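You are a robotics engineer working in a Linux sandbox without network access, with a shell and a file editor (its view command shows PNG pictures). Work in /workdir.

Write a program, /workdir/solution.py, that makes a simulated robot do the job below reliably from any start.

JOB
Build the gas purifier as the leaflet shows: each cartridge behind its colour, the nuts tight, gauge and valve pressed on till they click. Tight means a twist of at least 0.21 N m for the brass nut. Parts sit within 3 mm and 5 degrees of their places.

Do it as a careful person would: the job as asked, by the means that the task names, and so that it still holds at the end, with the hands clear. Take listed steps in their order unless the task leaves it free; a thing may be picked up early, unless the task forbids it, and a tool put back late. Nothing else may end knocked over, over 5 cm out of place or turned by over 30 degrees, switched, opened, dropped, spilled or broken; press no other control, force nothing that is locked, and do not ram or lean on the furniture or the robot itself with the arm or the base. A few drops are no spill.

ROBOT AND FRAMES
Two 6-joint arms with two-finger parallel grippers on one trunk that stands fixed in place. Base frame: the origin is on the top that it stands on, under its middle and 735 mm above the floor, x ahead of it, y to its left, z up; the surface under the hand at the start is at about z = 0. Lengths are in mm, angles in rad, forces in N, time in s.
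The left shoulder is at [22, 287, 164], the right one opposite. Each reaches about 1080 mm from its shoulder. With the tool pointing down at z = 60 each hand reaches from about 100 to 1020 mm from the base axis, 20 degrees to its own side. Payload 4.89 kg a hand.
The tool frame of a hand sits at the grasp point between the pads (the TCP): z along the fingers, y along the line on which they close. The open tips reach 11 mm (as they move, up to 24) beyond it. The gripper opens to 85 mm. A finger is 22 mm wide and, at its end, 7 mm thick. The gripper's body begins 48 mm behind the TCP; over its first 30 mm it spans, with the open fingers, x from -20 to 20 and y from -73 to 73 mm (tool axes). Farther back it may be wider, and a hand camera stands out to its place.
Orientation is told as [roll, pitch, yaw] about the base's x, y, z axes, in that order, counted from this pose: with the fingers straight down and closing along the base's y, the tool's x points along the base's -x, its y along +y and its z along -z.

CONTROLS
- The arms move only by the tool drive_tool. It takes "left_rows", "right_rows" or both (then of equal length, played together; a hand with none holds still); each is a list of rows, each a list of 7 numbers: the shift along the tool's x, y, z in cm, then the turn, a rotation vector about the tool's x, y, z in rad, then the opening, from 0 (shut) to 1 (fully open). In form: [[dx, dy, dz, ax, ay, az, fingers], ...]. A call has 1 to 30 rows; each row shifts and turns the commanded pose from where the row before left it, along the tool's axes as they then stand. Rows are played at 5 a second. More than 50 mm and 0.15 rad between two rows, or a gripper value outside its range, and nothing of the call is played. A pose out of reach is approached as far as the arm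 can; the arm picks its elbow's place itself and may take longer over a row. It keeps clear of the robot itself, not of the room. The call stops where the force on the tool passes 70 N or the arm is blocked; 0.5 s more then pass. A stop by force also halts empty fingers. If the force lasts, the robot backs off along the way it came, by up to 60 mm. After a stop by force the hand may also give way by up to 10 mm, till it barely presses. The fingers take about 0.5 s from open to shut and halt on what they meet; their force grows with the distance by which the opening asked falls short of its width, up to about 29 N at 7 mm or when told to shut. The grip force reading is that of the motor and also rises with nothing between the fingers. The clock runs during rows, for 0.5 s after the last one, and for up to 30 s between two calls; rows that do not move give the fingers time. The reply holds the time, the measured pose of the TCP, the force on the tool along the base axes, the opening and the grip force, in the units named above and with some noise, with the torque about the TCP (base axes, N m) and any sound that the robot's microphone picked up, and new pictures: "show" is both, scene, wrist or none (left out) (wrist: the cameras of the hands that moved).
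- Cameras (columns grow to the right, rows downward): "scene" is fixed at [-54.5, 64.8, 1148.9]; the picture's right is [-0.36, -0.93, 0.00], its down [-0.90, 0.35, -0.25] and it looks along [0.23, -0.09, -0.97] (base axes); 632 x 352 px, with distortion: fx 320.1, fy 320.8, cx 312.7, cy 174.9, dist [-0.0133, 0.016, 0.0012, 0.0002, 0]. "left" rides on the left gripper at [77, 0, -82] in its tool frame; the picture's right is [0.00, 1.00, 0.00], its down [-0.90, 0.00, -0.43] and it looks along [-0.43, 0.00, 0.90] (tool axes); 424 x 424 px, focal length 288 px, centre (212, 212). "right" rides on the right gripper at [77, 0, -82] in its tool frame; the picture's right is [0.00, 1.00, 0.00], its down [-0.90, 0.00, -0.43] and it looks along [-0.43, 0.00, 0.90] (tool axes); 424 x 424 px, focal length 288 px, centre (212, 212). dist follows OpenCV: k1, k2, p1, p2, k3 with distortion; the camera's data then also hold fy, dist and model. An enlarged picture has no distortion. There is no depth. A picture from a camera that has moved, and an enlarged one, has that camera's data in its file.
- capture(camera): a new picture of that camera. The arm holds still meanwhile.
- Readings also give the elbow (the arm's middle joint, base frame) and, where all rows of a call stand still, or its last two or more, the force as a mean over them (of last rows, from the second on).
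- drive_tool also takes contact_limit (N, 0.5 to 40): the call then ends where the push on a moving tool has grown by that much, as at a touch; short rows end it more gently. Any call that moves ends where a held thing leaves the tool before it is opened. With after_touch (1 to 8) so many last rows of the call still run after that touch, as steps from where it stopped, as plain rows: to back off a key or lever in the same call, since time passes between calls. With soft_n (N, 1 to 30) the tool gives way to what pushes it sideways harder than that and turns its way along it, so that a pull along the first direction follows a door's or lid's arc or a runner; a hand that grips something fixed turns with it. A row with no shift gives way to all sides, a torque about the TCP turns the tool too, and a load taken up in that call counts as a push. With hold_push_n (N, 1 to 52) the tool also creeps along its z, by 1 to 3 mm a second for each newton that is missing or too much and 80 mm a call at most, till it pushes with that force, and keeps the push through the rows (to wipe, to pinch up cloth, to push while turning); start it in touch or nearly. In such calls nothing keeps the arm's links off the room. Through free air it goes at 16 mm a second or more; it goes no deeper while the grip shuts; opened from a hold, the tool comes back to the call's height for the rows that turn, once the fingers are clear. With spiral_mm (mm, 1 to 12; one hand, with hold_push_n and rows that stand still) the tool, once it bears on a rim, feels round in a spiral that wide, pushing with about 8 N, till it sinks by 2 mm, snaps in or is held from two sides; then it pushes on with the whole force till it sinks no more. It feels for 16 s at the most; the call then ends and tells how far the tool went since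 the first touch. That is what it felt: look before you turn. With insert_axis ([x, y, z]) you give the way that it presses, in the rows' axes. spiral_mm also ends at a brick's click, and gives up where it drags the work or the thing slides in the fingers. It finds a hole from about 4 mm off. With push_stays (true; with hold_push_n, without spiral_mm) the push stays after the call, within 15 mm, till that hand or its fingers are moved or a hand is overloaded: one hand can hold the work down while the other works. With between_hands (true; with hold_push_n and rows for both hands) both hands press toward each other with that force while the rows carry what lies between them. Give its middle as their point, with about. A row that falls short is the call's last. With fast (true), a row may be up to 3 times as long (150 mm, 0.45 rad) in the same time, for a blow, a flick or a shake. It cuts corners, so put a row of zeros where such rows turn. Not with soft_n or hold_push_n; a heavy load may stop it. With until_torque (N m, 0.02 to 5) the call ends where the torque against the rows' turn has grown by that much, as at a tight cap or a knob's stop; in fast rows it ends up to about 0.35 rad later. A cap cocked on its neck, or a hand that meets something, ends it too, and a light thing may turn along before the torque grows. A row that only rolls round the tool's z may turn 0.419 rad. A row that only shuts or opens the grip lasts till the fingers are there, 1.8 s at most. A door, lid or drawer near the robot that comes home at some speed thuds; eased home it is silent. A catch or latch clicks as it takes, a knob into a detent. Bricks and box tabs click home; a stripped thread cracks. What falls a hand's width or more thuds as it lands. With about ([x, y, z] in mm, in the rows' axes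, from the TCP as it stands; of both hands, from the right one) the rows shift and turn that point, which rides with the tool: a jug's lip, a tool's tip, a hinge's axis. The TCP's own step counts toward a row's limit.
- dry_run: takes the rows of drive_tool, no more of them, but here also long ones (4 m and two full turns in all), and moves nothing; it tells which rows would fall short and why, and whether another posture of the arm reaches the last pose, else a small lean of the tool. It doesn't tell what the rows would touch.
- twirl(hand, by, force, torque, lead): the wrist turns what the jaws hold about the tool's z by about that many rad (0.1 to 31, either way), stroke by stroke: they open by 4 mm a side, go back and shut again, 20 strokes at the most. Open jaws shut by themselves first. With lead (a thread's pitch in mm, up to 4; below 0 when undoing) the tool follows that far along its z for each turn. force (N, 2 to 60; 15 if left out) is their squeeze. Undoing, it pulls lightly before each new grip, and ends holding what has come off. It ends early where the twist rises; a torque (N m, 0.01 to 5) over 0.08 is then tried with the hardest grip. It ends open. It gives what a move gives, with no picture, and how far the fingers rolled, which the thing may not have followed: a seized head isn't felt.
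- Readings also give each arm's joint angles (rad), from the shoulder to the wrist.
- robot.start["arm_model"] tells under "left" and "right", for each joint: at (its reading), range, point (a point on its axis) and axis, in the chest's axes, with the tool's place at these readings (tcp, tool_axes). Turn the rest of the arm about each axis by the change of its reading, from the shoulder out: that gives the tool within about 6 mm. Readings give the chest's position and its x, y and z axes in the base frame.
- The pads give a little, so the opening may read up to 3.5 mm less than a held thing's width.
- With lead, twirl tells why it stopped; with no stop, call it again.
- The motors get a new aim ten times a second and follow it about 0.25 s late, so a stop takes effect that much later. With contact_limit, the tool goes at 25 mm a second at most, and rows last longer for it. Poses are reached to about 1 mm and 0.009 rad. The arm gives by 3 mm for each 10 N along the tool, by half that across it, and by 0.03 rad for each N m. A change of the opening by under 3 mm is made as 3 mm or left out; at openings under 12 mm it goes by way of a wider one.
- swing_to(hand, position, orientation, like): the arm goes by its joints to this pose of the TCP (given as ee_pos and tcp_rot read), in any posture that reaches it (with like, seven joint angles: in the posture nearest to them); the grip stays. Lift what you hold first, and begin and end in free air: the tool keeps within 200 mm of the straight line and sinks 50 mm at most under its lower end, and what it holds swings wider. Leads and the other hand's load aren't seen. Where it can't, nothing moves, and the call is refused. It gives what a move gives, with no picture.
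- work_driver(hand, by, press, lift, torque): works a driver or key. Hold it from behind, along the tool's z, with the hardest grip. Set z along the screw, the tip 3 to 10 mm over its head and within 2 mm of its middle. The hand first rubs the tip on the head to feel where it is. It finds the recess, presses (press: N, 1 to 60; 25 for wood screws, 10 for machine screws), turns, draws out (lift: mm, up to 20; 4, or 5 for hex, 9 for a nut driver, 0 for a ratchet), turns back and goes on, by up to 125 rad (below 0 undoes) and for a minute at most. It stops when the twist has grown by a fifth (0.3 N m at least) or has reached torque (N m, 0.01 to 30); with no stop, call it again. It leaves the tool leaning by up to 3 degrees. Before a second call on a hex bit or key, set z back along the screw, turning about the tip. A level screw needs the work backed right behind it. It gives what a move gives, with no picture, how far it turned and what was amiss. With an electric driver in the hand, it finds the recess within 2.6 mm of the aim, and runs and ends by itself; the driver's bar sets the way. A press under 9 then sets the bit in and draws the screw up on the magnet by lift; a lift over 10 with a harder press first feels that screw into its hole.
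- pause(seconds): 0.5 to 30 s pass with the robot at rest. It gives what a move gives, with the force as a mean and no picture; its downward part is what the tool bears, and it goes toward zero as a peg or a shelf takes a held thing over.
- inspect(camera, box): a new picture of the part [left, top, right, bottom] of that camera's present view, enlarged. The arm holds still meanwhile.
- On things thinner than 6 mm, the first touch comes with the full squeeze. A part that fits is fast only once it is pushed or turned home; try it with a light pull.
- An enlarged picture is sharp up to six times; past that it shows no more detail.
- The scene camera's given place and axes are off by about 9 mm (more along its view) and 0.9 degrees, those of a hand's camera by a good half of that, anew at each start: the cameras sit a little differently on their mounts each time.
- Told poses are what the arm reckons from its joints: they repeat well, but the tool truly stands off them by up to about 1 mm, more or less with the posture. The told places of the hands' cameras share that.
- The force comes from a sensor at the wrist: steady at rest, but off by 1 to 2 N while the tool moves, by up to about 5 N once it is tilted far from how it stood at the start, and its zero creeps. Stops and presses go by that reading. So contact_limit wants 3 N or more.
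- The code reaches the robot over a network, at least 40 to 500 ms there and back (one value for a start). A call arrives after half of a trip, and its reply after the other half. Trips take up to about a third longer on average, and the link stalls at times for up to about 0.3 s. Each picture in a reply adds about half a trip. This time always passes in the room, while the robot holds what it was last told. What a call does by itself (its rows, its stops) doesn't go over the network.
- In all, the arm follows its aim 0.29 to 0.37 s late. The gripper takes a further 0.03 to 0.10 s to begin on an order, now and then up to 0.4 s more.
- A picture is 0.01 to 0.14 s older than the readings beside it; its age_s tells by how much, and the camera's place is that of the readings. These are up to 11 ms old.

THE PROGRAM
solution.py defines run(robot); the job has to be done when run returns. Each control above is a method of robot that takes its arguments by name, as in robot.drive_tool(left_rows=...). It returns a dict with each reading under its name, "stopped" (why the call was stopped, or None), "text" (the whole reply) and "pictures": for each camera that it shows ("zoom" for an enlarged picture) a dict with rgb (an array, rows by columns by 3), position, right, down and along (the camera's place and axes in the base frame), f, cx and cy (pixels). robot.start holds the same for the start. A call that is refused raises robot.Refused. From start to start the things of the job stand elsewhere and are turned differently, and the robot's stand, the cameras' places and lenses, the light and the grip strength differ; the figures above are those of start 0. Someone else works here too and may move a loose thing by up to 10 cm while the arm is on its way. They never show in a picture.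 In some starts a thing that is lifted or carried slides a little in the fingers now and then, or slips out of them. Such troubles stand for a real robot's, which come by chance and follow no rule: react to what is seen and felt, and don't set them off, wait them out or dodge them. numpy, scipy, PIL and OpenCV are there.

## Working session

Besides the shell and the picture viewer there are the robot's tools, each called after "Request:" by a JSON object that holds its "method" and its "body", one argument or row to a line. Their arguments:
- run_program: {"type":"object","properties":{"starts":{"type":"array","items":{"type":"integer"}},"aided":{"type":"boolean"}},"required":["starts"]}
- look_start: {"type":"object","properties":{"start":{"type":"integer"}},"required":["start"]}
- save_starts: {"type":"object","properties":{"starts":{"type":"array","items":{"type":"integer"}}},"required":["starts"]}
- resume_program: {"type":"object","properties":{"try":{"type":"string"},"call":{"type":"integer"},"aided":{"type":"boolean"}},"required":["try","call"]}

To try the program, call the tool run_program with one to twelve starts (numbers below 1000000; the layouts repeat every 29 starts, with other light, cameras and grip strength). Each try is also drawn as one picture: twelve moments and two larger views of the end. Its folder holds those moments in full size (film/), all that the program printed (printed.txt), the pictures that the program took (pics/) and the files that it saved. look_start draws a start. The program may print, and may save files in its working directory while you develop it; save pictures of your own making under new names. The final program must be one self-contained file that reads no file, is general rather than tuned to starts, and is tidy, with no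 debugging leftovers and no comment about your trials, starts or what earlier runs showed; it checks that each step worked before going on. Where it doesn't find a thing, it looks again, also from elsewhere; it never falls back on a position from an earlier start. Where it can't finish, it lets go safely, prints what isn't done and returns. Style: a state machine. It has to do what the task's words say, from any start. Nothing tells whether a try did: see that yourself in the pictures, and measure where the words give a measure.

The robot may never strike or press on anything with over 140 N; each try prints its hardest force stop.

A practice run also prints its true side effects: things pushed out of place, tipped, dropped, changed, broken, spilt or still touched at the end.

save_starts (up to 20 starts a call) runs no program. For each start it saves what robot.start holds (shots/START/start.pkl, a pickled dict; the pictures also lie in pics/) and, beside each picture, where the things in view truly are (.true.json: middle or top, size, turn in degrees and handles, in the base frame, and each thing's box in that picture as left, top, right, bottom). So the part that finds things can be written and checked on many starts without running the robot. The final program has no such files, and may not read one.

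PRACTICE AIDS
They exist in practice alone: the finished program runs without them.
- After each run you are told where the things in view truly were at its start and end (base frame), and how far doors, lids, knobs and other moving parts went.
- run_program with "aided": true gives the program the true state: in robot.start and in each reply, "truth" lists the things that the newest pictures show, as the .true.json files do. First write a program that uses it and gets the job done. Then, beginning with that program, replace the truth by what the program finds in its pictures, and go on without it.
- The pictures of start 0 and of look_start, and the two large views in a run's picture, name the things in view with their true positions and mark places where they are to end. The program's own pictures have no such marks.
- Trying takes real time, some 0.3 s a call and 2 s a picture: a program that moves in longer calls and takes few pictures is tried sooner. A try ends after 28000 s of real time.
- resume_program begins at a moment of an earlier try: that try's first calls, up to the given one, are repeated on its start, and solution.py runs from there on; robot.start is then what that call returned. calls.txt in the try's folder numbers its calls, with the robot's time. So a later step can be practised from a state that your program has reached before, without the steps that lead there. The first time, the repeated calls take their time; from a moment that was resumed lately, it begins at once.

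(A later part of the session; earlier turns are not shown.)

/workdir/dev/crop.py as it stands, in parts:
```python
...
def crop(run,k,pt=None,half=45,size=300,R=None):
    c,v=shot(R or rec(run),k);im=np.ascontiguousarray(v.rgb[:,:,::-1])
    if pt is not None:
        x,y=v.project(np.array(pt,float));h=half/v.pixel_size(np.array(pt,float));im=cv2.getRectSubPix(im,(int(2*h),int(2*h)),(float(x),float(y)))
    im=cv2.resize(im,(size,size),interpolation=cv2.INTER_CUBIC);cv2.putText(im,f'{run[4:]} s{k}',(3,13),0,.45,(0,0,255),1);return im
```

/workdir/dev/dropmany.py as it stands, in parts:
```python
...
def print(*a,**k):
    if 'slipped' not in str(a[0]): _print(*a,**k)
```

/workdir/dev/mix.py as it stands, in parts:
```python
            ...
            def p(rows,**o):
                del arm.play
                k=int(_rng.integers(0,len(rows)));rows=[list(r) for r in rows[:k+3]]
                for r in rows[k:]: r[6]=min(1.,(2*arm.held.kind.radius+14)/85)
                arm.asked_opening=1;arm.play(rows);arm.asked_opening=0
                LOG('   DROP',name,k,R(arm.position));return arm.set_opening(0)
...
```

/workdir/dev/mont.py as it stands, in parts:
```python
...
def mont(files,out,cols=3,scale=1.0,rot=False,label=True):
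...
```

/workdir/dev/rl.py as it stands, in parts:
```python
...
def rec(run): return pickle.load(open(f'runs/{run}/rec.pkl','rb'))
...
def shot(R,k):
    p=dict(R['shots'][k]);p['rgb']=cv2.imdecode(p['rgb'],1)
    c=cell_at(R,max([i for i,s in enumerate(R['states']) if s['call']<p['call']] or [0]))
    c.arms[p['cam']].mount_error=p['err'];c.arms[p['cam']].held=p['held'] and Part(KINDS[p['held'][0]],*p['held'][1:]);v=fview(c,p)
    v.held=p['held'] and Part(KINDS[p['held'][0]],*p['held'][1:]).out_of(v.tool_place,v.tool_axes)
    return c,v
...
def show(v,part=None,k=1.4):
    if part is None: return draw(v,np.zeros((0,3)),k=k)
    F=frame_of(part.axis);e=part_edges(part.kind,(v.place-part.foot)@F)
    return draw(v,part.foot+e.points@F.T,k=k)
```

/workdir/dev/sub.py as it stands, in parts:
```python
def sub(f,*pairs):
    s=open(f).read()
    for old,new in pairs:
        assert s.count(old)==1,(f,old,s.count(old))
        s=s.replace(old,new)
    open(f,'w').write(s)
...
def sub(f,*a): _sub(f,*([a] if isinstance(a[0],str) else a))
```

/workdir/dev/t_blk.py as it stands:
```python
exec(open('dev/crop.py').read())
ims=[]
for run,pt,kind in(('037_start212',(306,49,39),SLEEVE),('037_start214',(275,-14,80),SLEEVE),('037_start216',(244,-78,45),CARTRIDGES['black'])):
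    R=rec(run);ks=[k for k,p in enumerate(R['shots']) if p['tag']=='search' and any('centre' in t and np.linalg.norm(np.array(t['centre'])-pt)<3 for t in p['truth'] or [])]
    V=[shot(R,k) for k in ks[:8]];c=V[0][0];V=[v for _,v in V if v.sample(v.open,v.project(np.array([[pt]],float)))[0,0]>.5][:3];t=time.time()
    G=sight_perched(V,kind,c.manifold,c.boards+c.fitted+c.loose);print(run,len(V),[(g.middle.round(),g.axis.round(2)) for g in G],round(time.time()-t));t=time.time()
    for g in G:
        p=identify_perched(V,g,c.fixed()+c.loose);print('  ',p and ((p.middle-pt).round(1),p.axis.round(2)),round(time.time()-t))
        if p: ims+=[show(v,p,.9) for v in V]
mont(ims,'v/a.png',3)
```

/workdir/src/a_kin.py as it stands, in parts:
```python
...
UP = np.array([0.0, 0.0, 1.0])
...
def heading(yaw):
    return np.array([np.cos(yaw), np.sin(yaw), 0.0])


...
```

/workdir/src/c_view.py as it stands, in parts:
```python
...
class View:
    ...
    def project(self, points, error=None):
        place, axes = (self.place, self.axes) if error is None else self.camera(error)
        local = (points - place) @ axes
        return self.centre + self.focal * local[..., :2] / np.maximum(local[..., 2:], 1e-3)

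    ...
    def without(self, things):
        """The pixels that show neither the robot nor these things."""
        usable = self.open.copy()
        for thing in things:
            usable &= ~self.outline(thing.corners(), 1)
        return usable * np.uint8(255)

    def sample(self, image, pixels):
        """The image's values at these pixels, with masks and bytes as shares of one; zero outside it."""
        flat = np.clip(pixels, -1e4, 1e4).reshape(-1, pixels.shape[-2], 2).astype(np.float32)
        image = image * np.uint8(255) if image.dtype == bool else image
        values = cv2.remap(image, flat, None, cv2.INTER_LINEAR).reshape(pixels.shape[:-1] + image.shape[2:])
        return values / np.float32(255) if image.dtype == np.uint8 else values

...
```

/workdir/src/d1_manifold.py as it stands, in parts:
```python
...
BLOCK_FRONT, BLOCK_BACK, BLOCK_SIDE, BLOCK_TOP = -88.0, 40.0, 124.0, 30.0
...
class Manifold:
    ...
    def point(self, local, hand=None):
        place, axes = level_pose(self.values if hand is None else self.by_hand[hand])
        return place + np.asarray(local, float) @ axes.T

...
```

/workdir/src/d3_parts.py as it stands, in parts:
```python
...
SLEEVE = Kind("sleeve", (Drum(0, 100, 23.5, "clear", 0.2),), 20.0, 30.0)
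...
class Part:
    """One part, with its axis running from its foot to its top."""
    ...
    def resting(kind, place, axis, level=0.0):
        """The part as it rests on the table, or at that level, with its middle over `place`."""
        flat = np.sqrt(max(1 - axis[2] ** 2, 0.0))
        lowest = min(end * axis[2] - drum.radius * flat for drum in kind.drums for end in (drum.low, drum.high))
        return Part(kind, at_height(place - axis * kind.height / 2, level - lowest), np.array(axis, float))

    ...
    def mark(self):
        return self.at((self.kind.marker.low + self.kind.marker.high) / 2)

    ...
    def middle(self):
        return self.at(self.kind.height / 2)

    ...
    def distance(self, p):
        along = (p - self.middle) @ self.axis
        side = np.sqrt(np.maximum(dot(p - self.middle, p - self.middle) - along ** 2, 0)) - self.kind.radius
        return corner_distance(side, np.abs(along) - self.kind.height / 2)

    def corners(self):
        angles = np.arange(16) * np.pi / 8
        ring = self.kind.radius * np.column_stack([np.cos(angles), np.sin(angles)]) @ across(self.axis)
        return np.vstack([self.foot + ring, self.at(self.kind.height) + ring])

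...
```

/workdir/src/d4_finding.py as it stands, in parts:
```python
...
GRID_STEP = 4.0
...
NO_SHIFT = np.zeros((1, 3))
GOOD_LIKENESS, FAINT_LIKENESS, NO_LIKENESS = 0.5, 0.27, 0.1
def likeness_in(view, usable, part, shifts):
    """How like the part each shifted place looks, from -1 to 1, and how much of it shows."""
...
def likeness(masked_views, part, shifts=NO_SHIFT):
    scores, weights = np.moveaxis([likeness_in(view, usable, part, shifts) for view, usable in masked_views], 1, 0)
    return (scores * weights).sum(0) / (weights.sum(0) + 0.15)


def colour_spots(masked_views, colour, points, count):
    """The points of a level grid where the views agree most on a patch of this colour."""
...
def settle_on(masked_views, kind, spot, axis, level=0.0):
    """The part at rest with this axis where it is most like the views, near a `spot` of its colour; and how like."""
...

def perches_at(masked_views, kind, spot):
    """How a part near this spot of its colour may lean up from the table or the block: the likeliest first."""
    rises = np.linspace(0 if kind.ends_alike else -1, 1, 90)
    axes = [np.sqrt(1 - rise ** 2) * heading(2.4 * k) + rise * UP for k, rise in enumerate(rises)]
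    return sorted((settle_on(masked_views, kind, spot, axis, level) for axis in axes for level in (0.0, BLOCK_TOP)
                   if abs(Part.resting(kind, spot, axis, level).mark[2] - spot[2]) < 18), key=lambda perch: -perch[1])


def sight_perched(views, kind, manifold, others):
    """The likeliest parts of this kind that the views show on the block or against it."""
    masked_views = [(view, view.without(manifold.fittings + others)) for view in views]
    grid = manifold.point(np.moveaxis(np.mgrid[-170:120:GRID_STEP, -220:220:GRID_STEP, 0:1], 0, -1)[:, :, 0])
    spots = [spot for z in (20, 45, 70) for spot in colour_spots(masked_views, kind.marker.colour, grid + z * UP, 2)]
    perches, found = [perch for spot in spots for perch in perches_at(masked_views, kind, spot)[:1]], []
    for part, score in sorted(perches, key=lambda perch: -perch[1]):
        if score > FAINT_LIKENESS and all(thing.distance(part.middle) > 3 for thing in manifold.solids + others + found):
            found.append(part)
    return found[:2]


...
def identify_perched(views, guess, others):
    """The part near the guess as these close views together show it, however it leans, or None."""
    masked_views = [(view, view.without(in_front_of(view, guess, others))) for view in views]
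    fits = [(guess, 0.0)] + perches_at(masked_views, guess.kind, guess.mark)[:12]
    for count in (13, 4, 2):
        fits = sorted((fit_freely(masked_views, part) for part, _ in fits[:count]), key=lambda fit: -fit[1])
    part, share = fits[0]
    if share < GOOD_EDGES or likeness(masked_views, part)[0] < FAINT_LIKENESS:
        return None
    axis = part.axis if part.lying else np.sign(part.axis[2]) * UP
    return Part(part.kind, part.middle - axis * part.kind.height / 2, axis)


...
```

```bash
cd /workdir && cat dev/crop.py dev/rl.py dev/rec.py dev/mix.py dev/drop.py dev/dropmany.py dev/full.py
```

```text
exec(open('dev/rl.py').read())
def crop(run,k,pt=None,half=45,size=300,R=None):
    c,v=shot(R or rec(run),k);im=np.ascontiguousarray(v.rgb[:,:,::-1])
    if pt is not None:
        x,y=v.project(np.array(pt,float));h=half/v.pixel_size(np.array(pt,float));im=cv2.getRectSubPix(im,(int(2*h),int(2*h)),(float(x),float(y)))
    im=cv2.resize(im,(size,size),interpolation=cv2.INTER_CUBIC);cv2.putText(im,f'{run[4:]} s{k}',(3,13),0,.45,(0,0,255),1);return im
exec(open('dev/off.py').read())
KINDS={k.name:k for k in ALL_PARTS}
def rec(run): return pickle.load(open(f'runs/{run}/rec.pkl','rb'))
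def restore(c,s,read=True):
    pp=lambda L:[Part(KINDS[n],f.copy(),a.copy()) for n,f,a in L]
    c.loose,c.fitted,c.lost=pp(s['loose']),pp(s['fitted']),pp(s['lost']);c.boards=[Board(**b) for b in s['boards']]
    c.manifold=Manifold(s['man'][0]);c.manifold.by_hand=s['man'][1]
    for h in HANDS: c.arms[h].mount_error=s['err'][h]
    c.work_places=[];c.surroundings=None;c.outposts=list(s.get('outposts',[]));c.widen_work_area(s['work']);c.bare_table=s['bare'].astype(float);c.floor=s['floor']
    if read: c.readings=s['read']
    return s['steps'] and [[Seat(KINDS[n],sp,d) for n,sp,d in st] for st in s['steps']]
def cell_at(R,k):
    r=FakeRobot.__new__(FakeRobot);r.start=R['start'];c=Cell(r);c.steps=restore(c,R['states'][k]);return c
def shot(R,k):
    p=dict(R['shots'][k]);p['rgb']=cv2.imdecode(p['rgb'],1)
    c=cell_at(R,max([i for i,s in enumerate(R['states']) if s['call']<p['call']] or [0]))
    c.arms[p['cam']].mount_error=p['err'];c.arms[p['cam']].held=p['held'] and Part(KINDS[p['held'][0]],*p['held'][1:]);v=fview(c,p)
    v.held=p['held'] and Part(KINDS[p['held'][0]],*p['held'][1:]).out_of(v.tool_place,v.tool_axes)
    return c,v
def true_part(v,part):
    T=[t for t in v.pic['truth'] or [] if part.kind.name.split()[-1] in t['name'] and 'centre' in t]
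    return min(T,key=lambda t:np.linalg.norm(np.array(t['centre'])-part.middle),default=None)
def show(v,part=None,k=1.4):
    if part is None: return draw(v,np.zeros((0,3)),k=k)
    F=frame_of(part.axis);e=part_edges(part.kind,(v.place-part.foot)@F)
    return draw(v,part.foot+e.points@F.T,k=k)
import pickle,time,traceback,resource
SHOTS=[];TAG=[''];NC=[0];TRUTH={};STATES=[]
_log=open('log.txt','w')
def LOG(*a): print(*a,file=_log,flush=True)
def R(x,n=1): return np.round(np.array(x,float),n).tolist()
_call=Cell.call
def _rec(s,name,**kw):
    r=_call(s,name,**kw);NC[0]+=1
    ex=[l for l in r['text'].split('\n') if not l.startswith(('t:','left_','right_','chest','truth','taken','head pan','hardest','stops so','stopped')) and 'joints allow' not in l]
    if name in('capture','inspect'):
        p=dict(list(r['pictures'].values())[0]);arm=s.arms[kw['camera']]
        p.update(tag=TAG[0],call=NC[0],cam=kw['camera'],read={k:v for k,v in s.readings.items() if k.startswith(('left','right'))},truth=r.get('truth'),t=s.readings['t'],err=arm.mount_error.copy(),held=arm.held and (arm.held.kind.name,arm.held.foot.copy(),arm.held.axis.copy()))
        p['rgb']=cv2.imencode('.png',np.asarray(p['rgb'],np.uint8))[1]
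        SHOTS.append(p);TRUTH['last']=r.get('truth')
    elif ex or (r['stopped'] and 'as much as was asked' not in r['stopped']): LOG('    ',NC[0],name,r.get('t'),(r['stopped'] or '')[:160],ex)
    return r
Cell.call=_rec
def P(p): return None if p is None else f"{p.kind.name.split()[0] if p.kind.name.split()[0] not in('brass','relief') else p.kind.name.split()[1]}{R(p.foot)}{'' if p.axis[2]>.9999 else R(p.axis,3)}"
def snapshot(j):
    c=j.cell;m=c.manifold;pp=lambda L:[(p.kind.name,p.foot.copy(),p.axis.copy()) for p in L]
    return dict(call=NC[0],read={k:v for k,v in c.readings.items() if k.startswith(('left','right','t')) and k not in('text','truth')},loose=pp(c.loose),fitted=pp(c.fitted),lost=pp(c.lost),boards=[dict(vars(b)) for b in c.boards],man=m and (m.values.copy(),{h:v.copy() for h,v in m.by_hand.items()}),
      err={h:a.mount_error.copy() for h,a in c.arms.items()},work=list(c.work_places),outposts=list(c.outposts),bare=None if c.bare_table is None else c.bare_table.astype(np.float16),steps=j.steps and [[(s.kind.name,s.spot,s.done) for s in st] for st in j.steps],shunned=list(j.shunned),floor=c.floor)
def _wrap(name):
    f=getattr(Job,name)
    def g(j):
        TAG[0]=name;t=time.process_time();n=NC[0];t0=j.cell.readings['t'];ns=len(SHOTS);nl=len(j.cell.loose)
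        if name=='choose': STATES.append(snapshot(j))
        try: r=f(j)
        except Trouble as e:
            LOG(f'{n} t{t0:.0f} {name} TROUBLE {e}');raise
        c=j.cell;pl=j.plan;x=''
        if name=='survey': x=f"views {len(j.views)} man {R(c.manifold.values,2)} boards {[(R(b.place[:2],0),R(b.yaw,2)) for b in c.boards]} "+' '.join(P(p) for p in c.loose)+f' missing {[k.name for k in c.missing()]}'
        if name=='calibrate': x=f"{[R(v,3) for v in c.manifold.by_hand.values()]} {[s.kind.name for s in j.steps[0]]}"
        if name in('search','scan'): x=f"target {R(j.searched[-1],0)} guesses {[P(g) for g in j.guesses]} missing {[k.name for k in c.missing()]}"
        if name=='examine': x=f"found {P(c.loose[-1])} {near_truth(c.loose[-1])}" if len(c.loose)>nl else f'dismissed {P(j.dismissed[-1][0])} {near_truth(j.dismissed[-1][0])}'
        if name=='choose' and pl: x=f"#{len(STATES)-1} {P(pl.part)} {pl.arm.name} park {pl.parking[0]:.2f} pick z{R(pl.pick.axes[:,2],2)} r{pl.pick.room:.0f}/{pl.place.room:.0f} -> {pl.seat.spot if pl.seat else P(pl.hold.out_of(pl.place.position,pl.place.axes))}"
        if name=='approach': x=P(pl.part)+(f' lost {[P(p) for p in c.lost]}' if r is State.CHOOSE else '')
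        if name in('grasp','carry'): x=f"{P(pl.arm.held)} open {pl.arm.opening:.1f}"
        if name in('lower','press','thread'): x=f"{P(pl.arm.carried())} F{R(pl.arm.reading('force'))}"
        LOG(f'{n} t{t0:.0f} s{ns} {name}>{r.name} cpu{time.process_time()-t:.0f} {x}');return r
    setattr(Job,name,g)
for _s in State:
    if _s is not State.DONE: _wrap(_s.name.lower())
def near_truth(p):
    T=[t for t in TRUTH.get('last') or [] if p.kind.name.split()[-1] in t['name'] and 'centre' in t]
    t=min(T,key=lambda t:np.linalg.norm(np.array(t['centre'])-p.middle),default=None)
    return '' if t is None else f"err {R(p.middle-t['centre'])} tilt {t.get('tilt')}"
_fp=fit_part;SH=[0]
def fit_part(*a):
    r=_fp(*a);SH[0]=r[1];return r
def _logged(name):
    f=globals()[name]
    def g(view,part,*a):
        r=f(view,part,*a);LOG('      ',f's{len(SHOTS)-1}',name,'None' if r is None else f"d{R(r.foot-part.foot)} ax{R(r.axis-part.axis,3)}",f'sh{SH[0]:.2f}',near_truth(part),'|',near_truth(r) if r else '');return r
    globals()[name]=g
for _n in('measure_resting','measure_seated'): _logged(_n)
_gm=Grip.measure
def _m(g,v):
    r=_gm(g,v);a,b=g.held.out_of(v.tool_place,v.tool_axes),r and r.out_of(v.tool_place,v.tool_axes)
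    LOG('      ',f's{len(SHOTS)-1}','measure_held','None' if r is None else f"d{R(b.middle-a.middle)} ax{R(b.axis-a.axis,3)}",'sh1.0',near_truth(a),'|',near_truth(b) if r else '');return r
Grip.measure=_m
_feel=Arm.feel
def _f(a,*k):
    r=_feel(a,*k)
    if a.held: LOG('       feel',r,P(a.carried()),R(a.reading('force')))
    return r
Arm.feel=_f
_run=run
def run(robot):
    try: _run(robot)
    except Exception: print(traceback.format_exc()[-1500:]);LOG(traceback.format_exc())
    finally: LOG('rss',resource.getrusage(0).ru_maxrss//1024,'cpu',int(time.process_time()));pickle.dump(dict(shots=SHOTS,states=STATES,start={k:v for k,v in robot.start.items() if k not in('pictures',)}),open('rec.pkl','wb'))
# dev only: lets go of some parts on the way, to exercise the recovery
_rng=np.random.default_rng();DROPS={'n':0,'seen':set()}
DROP_P={'cartridge':.4,'sleeve':.4,'lid':.2,'nut':.2,'gauge':.3,'valve':.3}
_follow=Arm.follow
def _df(arm,legs):
    if TAG[0]=='carry' and arm.held and arm.asked_opening==0 and DROPS['n']<5:
        name=arm.held.kind.name.split()[-1]
        if name not in DROPS['seen'] and _rng.random()<DROP_P[name]:
            DROPS['seen'].add(name);DROPS['n']+=1
            play=arm.play
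            def p(rows,**o):
                del arm.play
                k=int(_rng.integers(0,len(rows)));rows=[list(r) for r in rows[:k+3]]
                for r in rows[k:]: r[6]=min(1.,(2*arm.held.kind.radius+14)/85)
                arm.asked_opening=1;arm.play(rows);arm.asked_opening=0
                LOG('   DROP',name,k,R(arm.position));return arm.set_opening(0)
            arm.play=p
    return _follow(arm,legs)
Arm.follow=_df
_search=Job.search
def _ds(j):
    r=_search(j);T=TRUTH.get('last') or []
    LOG('      truth',[(t['name'].split()[-1],t['centre'],t.get('tilt')) for t in T if 'centre' in t and any(k.name.split()[-1] in t['name'] for k in ALL_PARTS) and not any(np.linalg.norm(p.middle-t['centre'])<6 for p in j.cell.fitted+j.cell.loose[:-1])])
    return r
Job.search=_ds

_run2=run
def run(robot):
    if np.linalg.norm(np.array(robot.start['left_ee_pos'])-[413.7, 435.1, 316.3])<1: DROPS['n']=9
    _run2(robot)
# dev only: lets go of some parts on the way, to exercise the recovery
_rng=np.random.default_rng();DROPS={'n':0,'seen':set()}
DROP_P={'cartridge':.12,'sleeve':.12,'lid':.25,'nut':.25,'gauge':.6,'valve':.5}
_follow=Arm.follow
def _df(arm,legs):
    if TAG[0]=='carry' and arm.held and arm.asked_opening==0 and DROPS['n']<5:
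        name=arm.held.kind.name.split()[-1]
        if name not in DROPS['seen'] and _rng.random()<DROP_P[name]:
            DROPS['seen'].add(name);DROPS['n']+=1
            play=arm.play
            def p(rows,**o):
                del arm.play
                k=int(_rng.integers(0,len(rows)));rows=[list(r) for r in rows[:k+3]]
                for r in rows[k:]: r[6]=min(1.,(2*arm.held.kind.radius+14)/85)
                arm.asked_opening=1;arm.play(rows);arm.asked_opening=0
                LOG('   DROP',name,k,R(arm.position));return arm.set_opening(0)
            arm.play=p
    return _follow(arm,legs)
Arm.follow=_df
_search=Job.search
def _ds(j):
    r=_search(j);T=TRUTH.get('last') or []
    LOG('      truth',[(t['name'].split()[-1],t['centre'],t.get('tilt')) for t in T if 'centre' in t and any(k.name.split()[-1] in t['name'] for k in ALL_PARTS) and not any(np.linalg.norm(p.middle-t['centre'])<6 for p in j.cell.fitted+j.cell.loose[:-1])])
    return r
Job.search=_ds
# dev only: never fits anything; lets go of each part on its way to the seat, and finds it again
_rng=np.random.default_rng();D=dict(n=0,kind=None,armed=True,gone=[]);MOST_TROUBLES=999;MOST_PLANS=999;MOST_SEARCHES=10
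POOL=[GAUGE]*3+[VALVE,NUT,NUT,LID,LID,SLEEVE,SLEEVE]+list(CARTRIDGES.values())[:2]
_follow=Arm.follow
def _df(arm,legs):
    if TAG[0]=='carry' and arm.held and arm.asked_opening==0 and D['job'].plan.seat and D['armed']:
        name=arm.held.kind.name.split()[-1];D['armed']=False;D['n']+=1;D['dropped']=True
        def p(rows,**o):
            del arm.play
            k=int(_rng.integers(0,max(len(rows)-2,1)));rows=[list(r) for r in rows[:k+3]]
            for r in rows[k:]: r[6]=min(1.,(2*arm.held.kind.radius+14)/85)
            arm.asked_opening=1;arm.play(rows);arm.asked_opening=0
            LOG('   DROP',name,k,R(arm.position));return arm.set_opening(0)
        arm.play=p
    return _follow(arm,legs)
Arm.follow=_df
_choose=Job.choose
def tr(j):
    T=TRUTH.get('last') or []
    return [(t['name'].split()[-1],t['centre'],t.get('tilt')) for t in T if 'centre' in t and t.get('tilt') is not None and any(k.name.split()[-1] in t['name'] for k in ALL_PARTS) and not any(np.linalg.norm(p.middle-t['centre'])<9 for p in j.cell.fitted+j.cell.loose)]
def _dc(j):
    D['job']=j;c=j.cell
    if j.steps is None or (c.missing() and j.searches_left>0): return _choose(j)
    if c.missing():
        print('NOT FOUND',[k.name for k in c.missing()]);LOG('NOT FOUND',[k.name for k in c.missing()])
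        for k in c.missing(): ALL_PARTS.remove(k)
        c.lost=[]
    if D.pop('dropped',False): D['part']=c.loose[-1] if c.loose[-1].kind is D['kind'] else None;D['fresh']=False;D['n_plans']=0
    while True:
        if D.get('part') is None:
            if D['n']>=NDROP or c.readings['t']>2200: return State.WITHDRAW
            D['kind']=POOL[_rng.integers(len(POOL))];L=[p for p in c.loose if p.kind is D['kind'] and not any(flat_distance(p.middle,g)<15 for g in D['gone'])]
            if not L: D['n']+=.1;continue
            D['part']=L[_rng.integers(len(L))];D['fresh']=True;D['n_plans']=0
        if D['part'] not in c.loose: D['part']=next((p for p in c.loose[::-1] if p.kind is D['kind']),None)
        if D['part'] is None: continue
        part=D['part'];spot={GAUGE:GAUGE_PORT,VALVE:RELIEF_PORT}.get(part.kind) or RODS[_rng.integers(3)];seat=Seat(part.kind,spot)
        j.steps=[[seat]];ONLY[0]=part;r=_choose(j);D['n_plans']+=1
        if r is State.WITHDRAW or D['n_plans']>8:
            print('NO PLAN',P(part));LOG('NO PLAN',P(part),len(STATES)-1);D['gone'].append(part.middle);D['part']=None;continue
        if j.plan.seat and not D['fresh'] and not D.get('counted'): print('ok',part.kind.name.split()[-1],end='; ');LOG('RECOVERED');D['part']=None;continue
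        D['armed']=True;return r
ONLY=[None];NDROP=12
def _np(self,seats):
    pairs=[(ONLY[0],seats[0])];plan=best_of(self.fits(*pairs[0]))
    if plan is None or plan.pick.room<AMPLE_ROOM:
        move=self.relay(*pairs[0])
        if move and (plan is None or move.room>plan.room+4): return move
    return plan or best_of(self.clearings(pairs))
Planner.next_plan=_np
Job.choose=_dc
def _ver(j):
    j.cell.lose(Part.resting(j.plan.part.kind,j.plan.place.position,UP));return State.CHOOSE
Job.verify=_ver
_search=Job.search
def _ds(j):
    r=_search(j);LOG('      truth',tr(j));return r
Job.search=_ds
_print=print
def print(*a,**k):
    if 'slipped' not in str(a[0]): _print(*a,**k)
```

```bash
cd /workdir && cat src/c_view.py
```

```text
# ---------------------------------------------------------------- pictures

LIGHTER = np.array([1.0, 1.0, 1.0]) / 3
YELLOWER = np.array([0.5, 0.5, -1.0])
ANY_STEP = np.zeros(3)


def step_up(value, low, high):
    return np.clip((value - low) / (high - low), 0, 1)


class View:
    """One picture of a hand's camera, with the robot's own parts masked out."""

    def __init__(self, picture, arm, robot_balls):
        self.arm = arm
        self.rgb = np.asarray(picture["rgb"], np.uint8)
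        self.size = np.array(self.rgb.shape[1::-1])
        self.focal = float(picture["f"])
        self.centre = np.array([picture["cx"], picture["cy"]]) - 0.5
        told_axes = np.array([picture["right"], picture["down"], picture["along"]], float).T
        self.told_axes = Rotation.from_matrix(told_axes).as_matrix()
        self.tool_place, self.tool_axes = arm.position, self.told_axes @ CAMERA_AXES.T
        self.told_place = self.tool_place + self.tool_axes @ CAMERA_PLACE
        self.robot_balls = robot_balls
        self.refresh()

    def refresh(self):
        """Takes up the arm's latest estimate of how the camera sits on its mount."""
        self.place, self.axes = self.camera(self.arm.mount_error)
        self.open = ~self.cover(self.robot_balls)
        self.cache = {}

    def camera(self, error):
        return self.told_place + self.told_axes @ error[:3], self.told_axes @ turn(error[3:])

    def project(self, points, error=None):
        place, axes = (self.place, self.axes) if error is None else self.camera(error)
        local = (points - place) @ axes
        return self.centre + self.focal * local[..., :2] / np.maximum(local[..., 2:], 1e-3)

    def rays(self, pixels):
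        flat = (np.asarray(pixels, float) - self.centre) / self.focal
        return np.concatenate([flat, np.ones(flat.shape[:-1] + (1,))], -1) @ self.axes.T

    def on_level(self, pixels, z):
        rays = self.rays(pixels)
        return self.place + rays * (z - self.place[2]) / np.minimum(rays[..., 2:], -1e-3)

    def pixel_size(self, point):
        return float((point - self.place) @ self.axes[:, 2]) / self.focal

    def cover(self, balls):
        """The pixels that these balls hide, where they stand over the table."""
        small = 4
        columns, rows = np.meshgrid(*[(np.arange(n // small) + 0.5) * small - 0.5 for n in self.size])
        rays = unit(self.rays(np.stack([columns, rows], -1))).astype(np.float32)
        offsets = balls[:, :3] - self.place
        squares = dot(offsets, offsets) - balls[:, 3] ** 2
        along, squares = rays @ offsets[squares > 25].T.astype(np.float32), squares[squares > 25].astype(np.float32)
        entry = along - np.sqrt(np.maximum(along ** 2 - squares, 0))
        hit = ((along > np.sqrt(squares)) & (entry * rays[..., 2:] > -self.place[2])).any(-1)
        return cv2.resize(hit.astype(np.float32), tuple(self.size)) > 0.2

    def outline(self, points, grow=0):
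        """The pixels inside the convex outline of these points."""
        mask = np.zeros(self.rgb.shape[:2], np.uint8)
        pixels = np.clip(self.project(points), -3e4, 3e4)[(points - self.place) @ self.axes[:, 2] > 5]
        if len(pixels) > 2:
            hull = np.round(cv2.convexHull(pixels.astype(np.float32)) * 16).astype(np.int32)
            cv2.fillConvexPoly(mask, hull, 1, cv2.LINE_8, 4)
            if grow:
                cv2.polylines(mask, [hull], True, 1, int(2 * grow + 1), cv2.LINE_8, 4)
        return mask > 0

    def without(self, things):
        """The pixels that show neither the robot nor these things."""
        usable = self.open.copy()
        for thing in things:
            usable &= ~self.outline(thing.corners(), 1)
        return usable * np.uint8(255)

    def sample(self, image, pixels):
        """The image's values at these pixels, with masks and bytes as shares of one; zero outside it."""
        flat = np.clip(pixels, -1e4, 1e4).reshape(-1, pixels.shape[-2], 2).astype(np.float32)
        image = image * np.uint8(255) if image.dtype == bool else image
        values = cv2.remap(image, flat, None, cv2.INTER_LINEAR).reshape(pixels.shape[:-1] + image.shape[2:])
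        return values / np.float32(255) if image.dtype == np.uint8 else values

    def tones(self):
        """The picture with the table's own colour, light and vignetting divided out."""
        if "tones" not in self.cache:
            rgb = self.rgb.astype(np.float32) + 2
            small = cv2.resize(rgb, None, fx=0.25, fy=0.25, interpolation=cv2.INTER_AREA)
            usable = cv2.resize(self.open.astype(np.float32), small.shape[1::-1]) > 0.99
            light = small.mean(2)
            bright = usable & (light >= np.percentile(light[usable], 65)) if usable.sum() > 50 else light > 0
            white = np.median(small[bright], 0)
            tint = small / white / (small / white).mean(2, keepdims=True)
            plain = usable & (np.abs(tint - 1).max(2) < 0.035)
            table = np.broadcast_to(white, small.shape)
            for share in (0.62, 0.85, 0.9):
                weight = (plain & (light > share * table.mean(2))).astype(np.float32)[..., None]
                total = cv2.GaussianBlur(small * weight, (0, 0), 9) + 0.01 * white
                table = total / (cv2.GaussianBlur(weight, (0, 0), 9)[..., None] + 0.01)
            table = cv2.resize(table.astype(np.float32), tuple(self.size))
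            self.cache["tones"] = cv2.GaussianBlur(rgb, (0, 0), 0.8) / table
        return self.cache["tones"]

    def colour(self, name):
        """How much each pixel looks like this colour, from 0 to 255."""
        if name not in self.cache:
            self.cache[name] = np.uint8(255 * COLOURS[name](*np.moveaxis(self.tones(), -1, 0)))
        return self.cache[name]


def redness(r, g, b):
    """0 for yellow, 1 for pure red."""
    return (r - g) / np.maximum(r - b, 0.03)


def warmth(r, g, b):
    return (r - b) / (r + 0.1)


def greyness(r, g, b):
    return step_up((np.maximum(np.maximum(r, g), b) - np.minimum(np.minimum(r, g), b)) / (g + 0.1), 0.16, 0.08)


def cyan(r, g, b):
    return step_up(((g + b) / 2 - r) / (g + 0.1), 0.012, 0.05)


COLOURS = {
    "brass": lambda r, g, b: step_up(warmth(r, g, b), 0.15, 0.35) * step_up(redness(r, g, b), 0.58, 0.45),
    "orange": lambda r, g, b: (step_up(warmth(r, g, b), 0.25, 0.45) * step_up(redness(r, g, b), 0.45, 0.56)
                               * step_up(redness(r, g, b), 0.88, 0.76)),
    "red": lambda r, g, b: step_up(warmth(r, g, b), 0.22, 0.4) * step_up(redness(r, g, b), 0.8, 0.92),
    "blue": lambda r, g, b: step_up((b - (r + g) / 2) / (b + 0.1), 0.2, 0.36),
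    "black": lambda r, g, b: step_up(np.maximum(np.maximum(r, g), b), 0.68, 0.5) * step_up(abs(r - b), 0.18, 0.1),
    "clear": lambda r, g, b: cyan(r, g, b) * step_up(g, 0.3, 0.45) * step_up(abs(b - g) / (g + 0.1), 0.2, 0.12),
    "dial": lambda r, g, b: step_up(g, 1.03, 1.09) * greyness(r, g, b),
    "steel": lambda r, g, b: step_up(g, 0.88, 0.78) * step_up(g, 0.3, 0.5) * greyness(r, g, b),
    "table": lambda r, g, b: (step_up(g, 0.45, 0.65) * step_up(g, 1.1, 1.04) * greyness(r, g, b)
                              * (1 - cyan(r, g, b))),
}


# ---------------------------------------------------------------- fitting edges

@dataclass
class Edges:
    """Points on a thing's visible edges, each with its tangent, outward way and colour step."""
    points: np.ndarray
    tangents: np.ndarray
    outward: np.ndarray
    inside: np.ndarray

    @staticmethod
    def of(points, tangents, outward, inside):
        return Edges(*(np.broadcast_to(np.asarray(a, float), points.shape)
                       for a in (points, tangents, outward, inside)))

    @staticmethod
    def join(pieces):
        return Edges(*(np.vstack(arrays) for arrays in zip(*(vars(p).values() for p in pieces))))

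    def where(self, keep):
        return Edges(*(a[keep] for a in vars(self).values()))


def line_edges(start, end, outward, inside, spacing=4.0):
    count = max(int(np.linalg.norm(end - start) / spacing), 2)
    return Edges.of(start + (np.arange(count)[:, None] + 0.5) / count * (end - start), unit(end - start),
                    outward, inside)


def ring_edges(centre, axis, radius, inside, count=48):
    first, second = across(axis)
    angle = np.arange(count)[:, None] * 2 * np.pi / count
    outward = np.cos(angle) * first + np.sin(angle) * second
    return Edges.of(centre + radius * outward, np.cross(axis, outward), outward, inside)


def facing(edges, eye):
    """How squarely the wall at each edge point faces the eye; below zero it is turned away."""
    return dot(edges.outward, unit(eye - edges.points))


def flank_edges(foot, axis, length, radius, eye, inside, spacing=3.0):
    """The two lines along which a cylinder's wall turns away from the eye."""
    toward = eye - foot - ((eye - foot) @ axis) * axis
    share = radius / max(np.linalg.norm(toward), radius)
    toward, lines = unit(toward), []
    for side in (-1, 1):
        outward = share * toward + side * np.sqrt(1 - share ** 2) * np.cross(axis, toward)
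        start = foot + radius * outward
        lines.append(line_edges(start, start + length * axis, outward, inside, spacing))
    return Edges.join(lines).where(np.full(2 * len(lines[0].points), share < 0.7))


def hidden_by(edges, eye, foot, axis, length, radius):
    """Which edge points a cylinder hides from the eye."""
    sight = eye - edges.points
    start, speed = (edges.points - foot) @ axis, sight @ axis
    speed = np.where(np.abs(speed) < 1e-6, 1e-6, speed)
    first, last = np.clip(np.sort([-start / speed, (length - start) / speed], 0), 0, 1)
    offset, drift = edges.points - foot - start[:, None] * axis, sight - speed[:, None] * axis
    nearest = np.clip(-dot(offset, drift) / np.maximum(dot(drift, drift), 1e-9), first, last)
    return (last > first) & (np.linalg.norm(offset + nearest[:, None] * drift, axis=1) < radius)


@dataclass
class Sighting:
    """Where the edge points of a thing (in its own frame) were found in a view."""
    view: View
    edges: Edges
    pixels: np.ndarray
    normals: np.ndarray
    weights: np.ndarray
    looked_for: int

    def misfit(self, place, axes, error=None):
        return dot(self.view.project(place + self.edges.points @ axes.T, error) - self.pixels, self.normals)


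def sight_edges(view, edges, place, axes, reach, usable=None):
    """Looks `reach` pixels to both sides of each edge point for the step in colour."""
    points = place + edges.points @ axes.T
    pixels = view.project(points)
    along = unit(view.project(points + 0.2 * edges.tangents @ axes.T) - pixels)
    normals = along[:, ::-1] * [1, -1]
    normals *= np.sign(dot(normals, view.project(points + 0.2 * edges.outward @ axes.T) - pixels) + 1e-12)[:, None]
    offsets = np.arange(-reach - 1, reach + 1.01, 0.5)
    lines = pixels[:, None] + offsets[:, None] * normals[:, None]
    seen = np.zeros(len(points), bool)
    if len(points):
        seen = (view.sample(view.open if usable is None else usable, lines) > 0.99).all(1)
    if not seen.any():
        return Sighting(view, edges.where(seen), np.zeros((0, 2)), np.zeros((0, 2)), np.zeros(0), 0)
    lines, along, inside = lines[seen], along[seen], edges.inside[seen]
    profile = np.mean([view.sample(view.tones(), lines + k * along[:, None]) for k in (-1.0, 0.0, 1.0)], 0)
    fall = profile[:, :-2] - profile[:, 2:]
    strength = np.where(inside.any(1)[:, None], dot(fall, inside[:, None]), np.linalg.norm(fall, axis=2) / 1.7)
    offsets = offsets[1:-1]
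    peaks = (strength[:, 1:-1] >= strength[:, :-2]) & (strength[:, 1:-1] > strength[:, 2:])
    rating = np.where(peaks, strength[:, 1:-1], -1) * np.exp(-0.5 * (offsets[1:-1] / reach) ** 2)
    best, rows = rating.argmax(1) + 1, np.arange(len(rating))
    before, peak, after = (strength[rows, best + k] for k in (-1, 0, 1))
    found = offsets[best] + 0.25 * (before - after) / np.minimum(before - 2 * peak + after, -1e-9)
    good = (rating.max(1) > 0) & (peak > 0.008)
    return Sighting(view, edges.where(seen).where(good), (pixels[seen] + found[:, None] * normals[seen])[good],
                    normals[seen][good], np.sqrt(step_up(peak[good], 0.0, 0.06)), int(seen.sum()))


def robust_fit(misfit, start, prior, tolerance):
    """Minimises pixel misfits, with outliers played down, and the `prior` terms in full."""
    values = np.array(start, float)
    for _ in range(6):
        base = misfit(values)
        slopes = np.stack([(misfit(values + 1e-4 * e) - base) / 1e-4 for e in np.eye(len(values))], 1)
        weight = 1 / (1 + (base / tolerance) ** 2)
        pull = prior(values)
        pull_slopes = np.stack([(prior(values + 1e-4 * e) - pull) / 1e-4 for e in np.eye(len(values))], 1)
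        values -= np.linalg.lstsq(np.vstack([slopes * weight[:, None], pull_slopes]),
                                  np.concatenate([base * weight, pull]), rcond=None)[0]
    return values


def fit_pose(masked_views, edges_for, pose_of, start, spread, reaches):
    """Fits a thing's pose to its edges; gives the parameters and the share of edges that agree."""
    values, agreeing, looked_for = np.array(start, float), 0.0, 0
    for reach in reaches:
        place, axes = pose_of(values)
        sightings = [sight_edges(view, edges_for((view.place - place) @ axes), place, axes, reach, usable)
                     for view, usable in masked_views]
        looked_for = sum(s.looked_for for s in sightings)
        if sum(len(s.pixels) for s in sightings) < 8:
            return values, 0.0

        def misfit(v):
            pose = pose_of(v)
            return np.concatenate([s.misfit(*pose) * s.weights for s in sightings])

        values = robust_fit(misfit, values, lambda v: (v - start) / spread, max(0.6, reach / 3))
        agreeing = sum((s.weights * (np.abs(s.misfit(*pose_of(values))) < 0.45 * reach)).sum() for s in sightings)
    return values, agreeing / max(looked_for, 1)
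```

```bash
cd /workdir && cat > dev/t_214.py <<'E'
exec(open('dev/crop.py').read())
run,pt,kind='037_start214',np.array((275,-14,80.)),SLEEVE
R=rec(run);ks=[k for k,p in enumerate(R['shots']) if p['tag']=='search' and any('centre' in t and np.linalg.norm(np.array(t['centre'])-pt)<3 for t in p['truth'] or [])]
V=[shot(R,k) for k in ks];c=V[0][0];V=[v for _,v in V if v.sample(v.open,v.project(np.array([[pt]],float)))[0,0]>.5]
print(len(V),c.manifold.values,[(p.kind.name,p.foot.round()) for p in c.fitted])
print([t for t in V[0].pic['truth'] if 'centre' in t and np.linalg.norm(np.array(t['centre'])-pt)<3])
true=Part(kind,pt-50*UP,UP)
for v in V[:6]:
    mv=(v,v.without(c.manifold.fittings+c.boards+c.fitted+c.loose))
    print(v.place.round(),likeness_in(*mv,true,NO_SHIFT))
mont([show(v,true,.9) for v in V[:6]],'v/a.png',3)
E
python3 dev/t_214.py
```

```text
8 [3.03993044e+02 3.00231793e+01 3.22843312e-04] [('oxygen cartridge', array([304.,  30.,  37.])), ('drying cartridge', array([304., 110.,  37.])), ('carbon cartridge', array([304., -50.,  37.])), ('sleeve', array([304., 110.,  29.])), ('sleeve', array([304.,  30.,  29.]))]
[{'name': 'column sleeve', 'centre': [275.0, -14.0, 80.0], 'size': [47.0, 47.0, 100.0], 'yaw': 157.0, 'tilt': 0, 'foot_top_z': [30.0, 130.0]}]
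[109. 112. 180.] (array([0.86750202]), array([0.1069796]))
[  88. -202.  187.] (array([0.92010629]), array([0.02519301]))
[404.  28. 285.] (array([0.83991186]), array([0.05385778]))
[ 496. -235.  379.] (array([0.90755535]), array([0.16068982]))
[ 342. -395.  239.] (array([0.88069177]), array([0.06706097]))
[-109. -161.  258.] (array([0.8607722]), array([0.01917489]))
```

View /workdir/v/a.png

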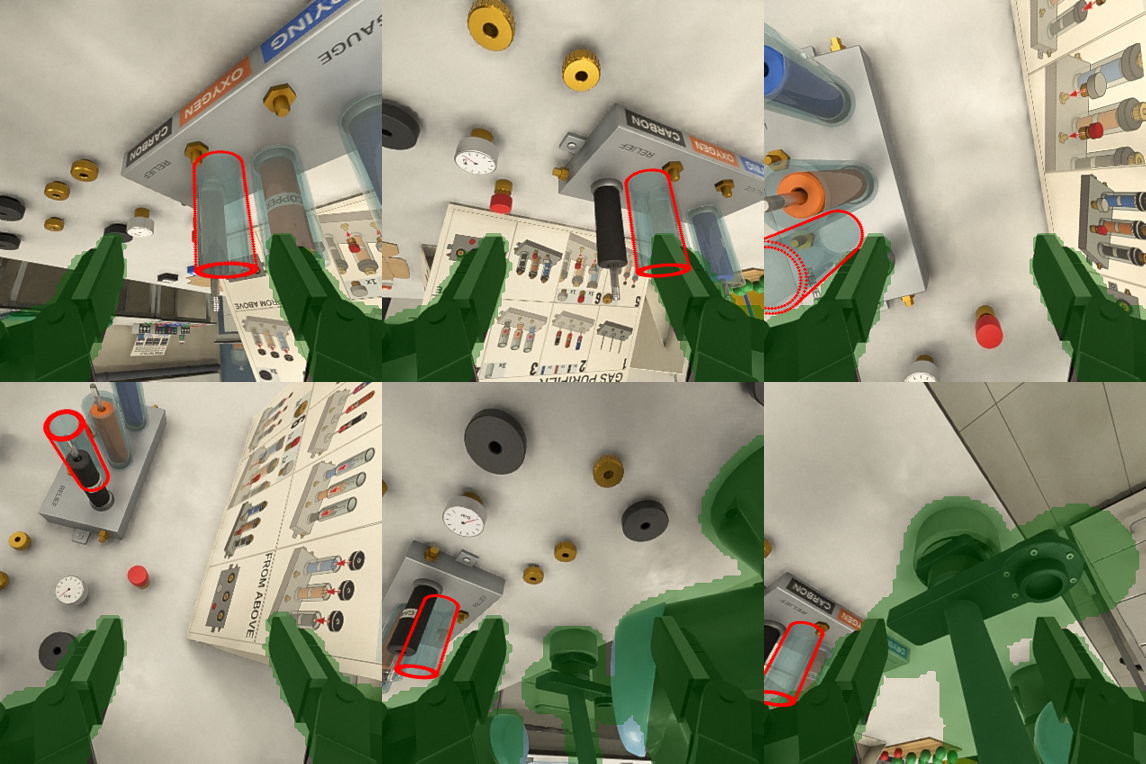

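```bash
cd /workdir && cat >> dev/t_214.py <<'E'
others=c.boards+c.fitted+c.loose;m=c.manifold
for sel in ((0,1,2),(0,3,4),(1,3,5),(2,3,4)):
    W=[V[k] for k in sel]
    mv=[(v,v.without(m.fittings+others)) for v in W]
    grid=m.point(np.moveaxis(np.mgrid[-170:120:GRID_STEP,-220:220:GRID_STEP,0:1],0,-1)[:,:,0])
    print(sel,'true',likeness(mv,true))
    for z in (20,45,70):
        for s in colour_spots(mv,'clear',grid+z*UP,3):
            p,sc=perches_at(mv,kind,s)[0];print('  ',s.round(),p.middle.round(),p.axis.round(2),round(sc,2),'gap',round(min(t.distance(p.corners()).min() for t in m.solids+others),1))
E
python3 dev/t_214.py
```

```text
8 [3.03993044e+02 3.00231793e+01 3.22843312e-04] [('oxygen cartridge', array([304.,  30.,  37.])), ('drying cartridge', array([304., 110.,  37.])), ('carbon cartridge', array([304., -50.,  37.])), ('sleeve', array([304., 110.,  29.])), ('sleeve', array([304.,  30.,  29.]))]
[{'name': 'column sleeve', 'centre': [275.0, -14.0, 80.0], 'size': [47.0, 47.0, 100.0], 'yaw': 157.0, 'tilt': 0, 'foot_top_z': [30.0, 130.0]}]
[109. 112. 180.] (array([0.86750202]), array([0.1069796]))
[  88. -202.  187.] (array([0.92010629]), array([0.02519301]))
[404.  28. 285.] (array([0.83991186]), array([0.05385778]))
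[ 496. -235.  379.] (array([0.90755535]), array([0.16068982]))
[ 342. -395.  239.] (array([0.88069177]), array([0.06706097]))
[-109. -161.  258.] (array([0.8607722]), array([0.01917489]))
(0, 1, 2) true [0.47978118]
   [282. -10.  20.] [282. -24.  37.] [ 0.87 -0.4   0.29] 0.3 gap -13.3
   [334. -74.  20.] [326. -66.  32.] [0.75 0.63 0.18] 0.05 gap -11.1
   [262. -94.  20.] [279. -94.  37.] [-0.91 -0.29  0.28] 0.09 gap -14.2
   [270.   6.  45.] [281. -20.  56.] [ 0.84 -0.54  0.06] 0.42 gap -1.3
   [274. -38.  45.] [285. -27.  55.] [-0.43  0.26  0.87] 0.44 gap -14.4
   [198.  94.  45.] [198.  86.  57.] [-0.46 -0.88  0.08] 0.02 gap 0.0
   [250.  22.  70.] [264.  -6.  71.] [-0.63  0.67  0.39] 0.36 gap -10.6
   [238. -70.  70.] [255. -78.  64.] [-0.05  0.98  0.21] 0.12 gap 9.9
   [294. -14.  70.] [275. -14.  80.] [0. 0. 1.] 0.48 gap 0.0
(0, 3, 4) true [0.61415578]
   [166.  94.  20.] [181.  75.  33.] [ 0.69 -0.69  0.2 ] 0.23 gap -6.4
   [282.  -6.  20.] [282.   4.  34.] [-0.62 -0.75  0.22] 0.29 gap -11.8
   [242. 142.  20.] [243. 169.  38.] [-0.37  0.88  0.3 ] 0.28 gap -13.5
   [270. -38.  45.] [285. -21.  55.] [-0.43  0.26  0.87] 0.42 gap -14.4
   [266.  10.  45.] [258.  -2.  55.] [-0.17  0.35  0.92] 0.44 gap -14.6
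   [206.  78.  45.] [193.  70.  39.] [ 0.51 -0.79  0.35] 0.24 gap 5.2
   [214.  26.  70.] [242.  15.  81.] [ 0.64 -0.36  0.67] 0.46 gap -1.3
   [306. -22.  70.] [278. -16.  80.] [0. 0. 1.] 0.6 gap 0.0
   [278. -26.  70.] [274. -13.  80.] [0. 0. 1.] 0.61 gap 0.0
(1, 3, 5) true [0.52250761]
   [166.  94.  20.] [189.  67.  33.] [ 0.69 -0.69  0.2 ] 0.32 gap -9.4
   [286. -14.  20.] [299.  -7.  36.] [ 0.21 -0.94  0.26] 0.24 gap -14.7
   [278.  14.  20.] [304.  17.  34.] [-0.62 -0.75  0.22] 0.24 gap -11.3
   [186.  66.  45.] [211.  49.  48.] [ 0.53 -0.62  0.58] 0.44 gap 11.4
   [270. -42.  45.] [284. -27.  54.] [-0.39  0.5   0.78] 0.32 gap -12.9
   [286.   2.  45.] [258.  -2.  61.] [-0.57  0.81  0.16] 0.39 gap -1.8
   [214.  26.  70.] [236.  25.  78.] [ 0.53 -0.62  0.58] 0.51 gap 0.0
   [358.  26.  70.] [341.  43.  55.] [0.28 0.17 0.94] 0.14 gap -14.7
   [246. -62.  70.] [263. -45.  60.] [-0.86 -0.5   0.13] 0.13 gap -1.3
(2, 3, 4) true [0.57953144]
   [258.  -2.  20.] [276.   9.  27.] [-0.46 -0.88  0.08] 0.37 gap -14.6
   [166.  94.  20.] [188.  67.  33.] [ 0.69 -0.69  0.2 ] 0.41 gap -9.4
   [250. 118.  20.] [242. 135.  34.] [-0.05  0.98  0.21] 0.1 gap -14.4
   [186.  66.  45.] [207.  51.  48.] [ 0.53 -0.62  0.58] 0.46 gap 14.4
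   [274. -42.  45.] [287. -29.  54.] [-0.39  0.5   0.78] 0.41 gap -12.9
   [294. -10.  45.] [286. -28.  54.] [-0.39  0.5   0.78] 0.41 gap -12.9
   [210.  42.  70.] [235.  29.  78.] [ 0.53 -0.62  0.58] 0.53 gap 0.0
   [302. -14.  70.] [274. -14.  80.] [0. 0. 1.] 0.58 gap 0.0
   [282. -50.  70.] [287. -22.  85.] [-0.43  0.26  0.87] 0.52 gap -6.9
```

```bash
cd /workdir && cat dev/sub.py && python3 - <<'E'
exec(open('dev/sub.py').read())
sub('src/d4_finding.py',
('''def perches_at(masked_views, kind, spot):
    """How a part near this spot of its colour may lean up from the table or the block: the likeliest first."""
    rises = np.linspace(0 if kind.ends_alike else -1, 1, 90)
    axes = [np.sqrt(1 - rise ** 2) * heading(2.4 * k) + rise * UP for k, rise in enumerate(rises)]
    return sorted((settle_on(masked_views, kind, spot, axis, level) for axis in axes for level in (0.0, BLOCK_TOP)
                   if abs(Part.resting(kind, spot, axis, level).mark[2] - spot[2]) < 18), key=lambda perch: -perch[1])
''','''def perches_at(masked_views, kind, spot, things):
    """How a part near this spot of its colour may rest on the block or lean among the things: the likeliest first."""
    rises = np.linspace(0 if kind.ends_alike else -1, 1, 90)
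    axes = [np.sqrt(1 - rise ** 2) * heading(2.4 * k) + rise * UP for k, rise in enumerate(rises)]
    perches = [settle_on(masked_views, kind, spot, axis, level) for axis in axes for level in (0.0, BLOCK_TOP)
               if abs(Part.resting(kind, spot, axis, level).mark[2] - spot[2]) < 18]
    return sorted(((part, score) for part, score in perches
                   if min(thing.distance(part.corners()).min() for thing in things) > -9), key=lambda perch: -perch[1])
'''),
('''grid + z * UP, 2)]
    perches, found = [perch for spot in spots for perch in perches_at(masked_views, kind, spot)[:1]], []
    for part, score in sorted(perches, key=lambda perch: -perch[1]):
        if score > FAINT_LIKENESS and all(thing.distance(part.middle) > 3 for thing in manifold.solids + others + found):
            found.append(part)
''','''grid + z * UP, 3)]
    things, found = manifold.solids + others, []
    perches = [perch for spot in spots for perch in perches_at(masked_views, kind, spot, things)[:1]]
    for part, score in sorted(perches, key=lambda perch: -perch[1]):
        if score > FAINT_LIKENESS and all(thing.distance(part.middle) > 3 for thing in things + found):
            found.append(part)
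'''),
('perches_at(masked_views, guess.kind, guess.mark)[:12]','perches_at(masked_views, guess.kind, guess.mark, others)[:12]'))
E
python3 dev/t_blk.py
```

```text
def sub(f,*pairs):
    s=open(f).read()
    for old,new in pairs:
        assert s.count(old)==1,(f,old,s.count(old))
        s=s.replace(old,new)
    open(f,'w').write(s)
def between(f,a,b,new):
    s=open(f).read();assert s.count(a)==1,(f,a,s.count(a));i=s.index(a);j=s.index(b,i+1) if b else len(s)
    open(f,'w').write(s[:i]+new+s[j:])
_sub=sub
def sub(f,*a): _sub(f,*([a] if isinstance(a[0],str) else a))
037_start212 3 [(array([304.,  50.,  42.]), array([ 0.01, -0.91,  0.4 ]))] 7
   (array([-0.2,  0.4, -1. ]), array([-0.04, -0.94,  0.34])) 2
037_start214 3 [(array([275., -14.,  80.]), array([0., 0., 1.]))] 7
   (array([ 0.4,  0.6, -0. ]), array([0., 0., 1.])) 2
037_start216 3 [(array([243., -75.,  51.]), array([-0.86, -0.5 ,  0.13])), (array([ 242., -116.,   62.]), array([ 0.72, -0.54,  0.44]))] 8
   (array([-0.1, -0.8,  0.2]), array([-0.8 , -0.6 , -0.01])) 2
   None 4
```

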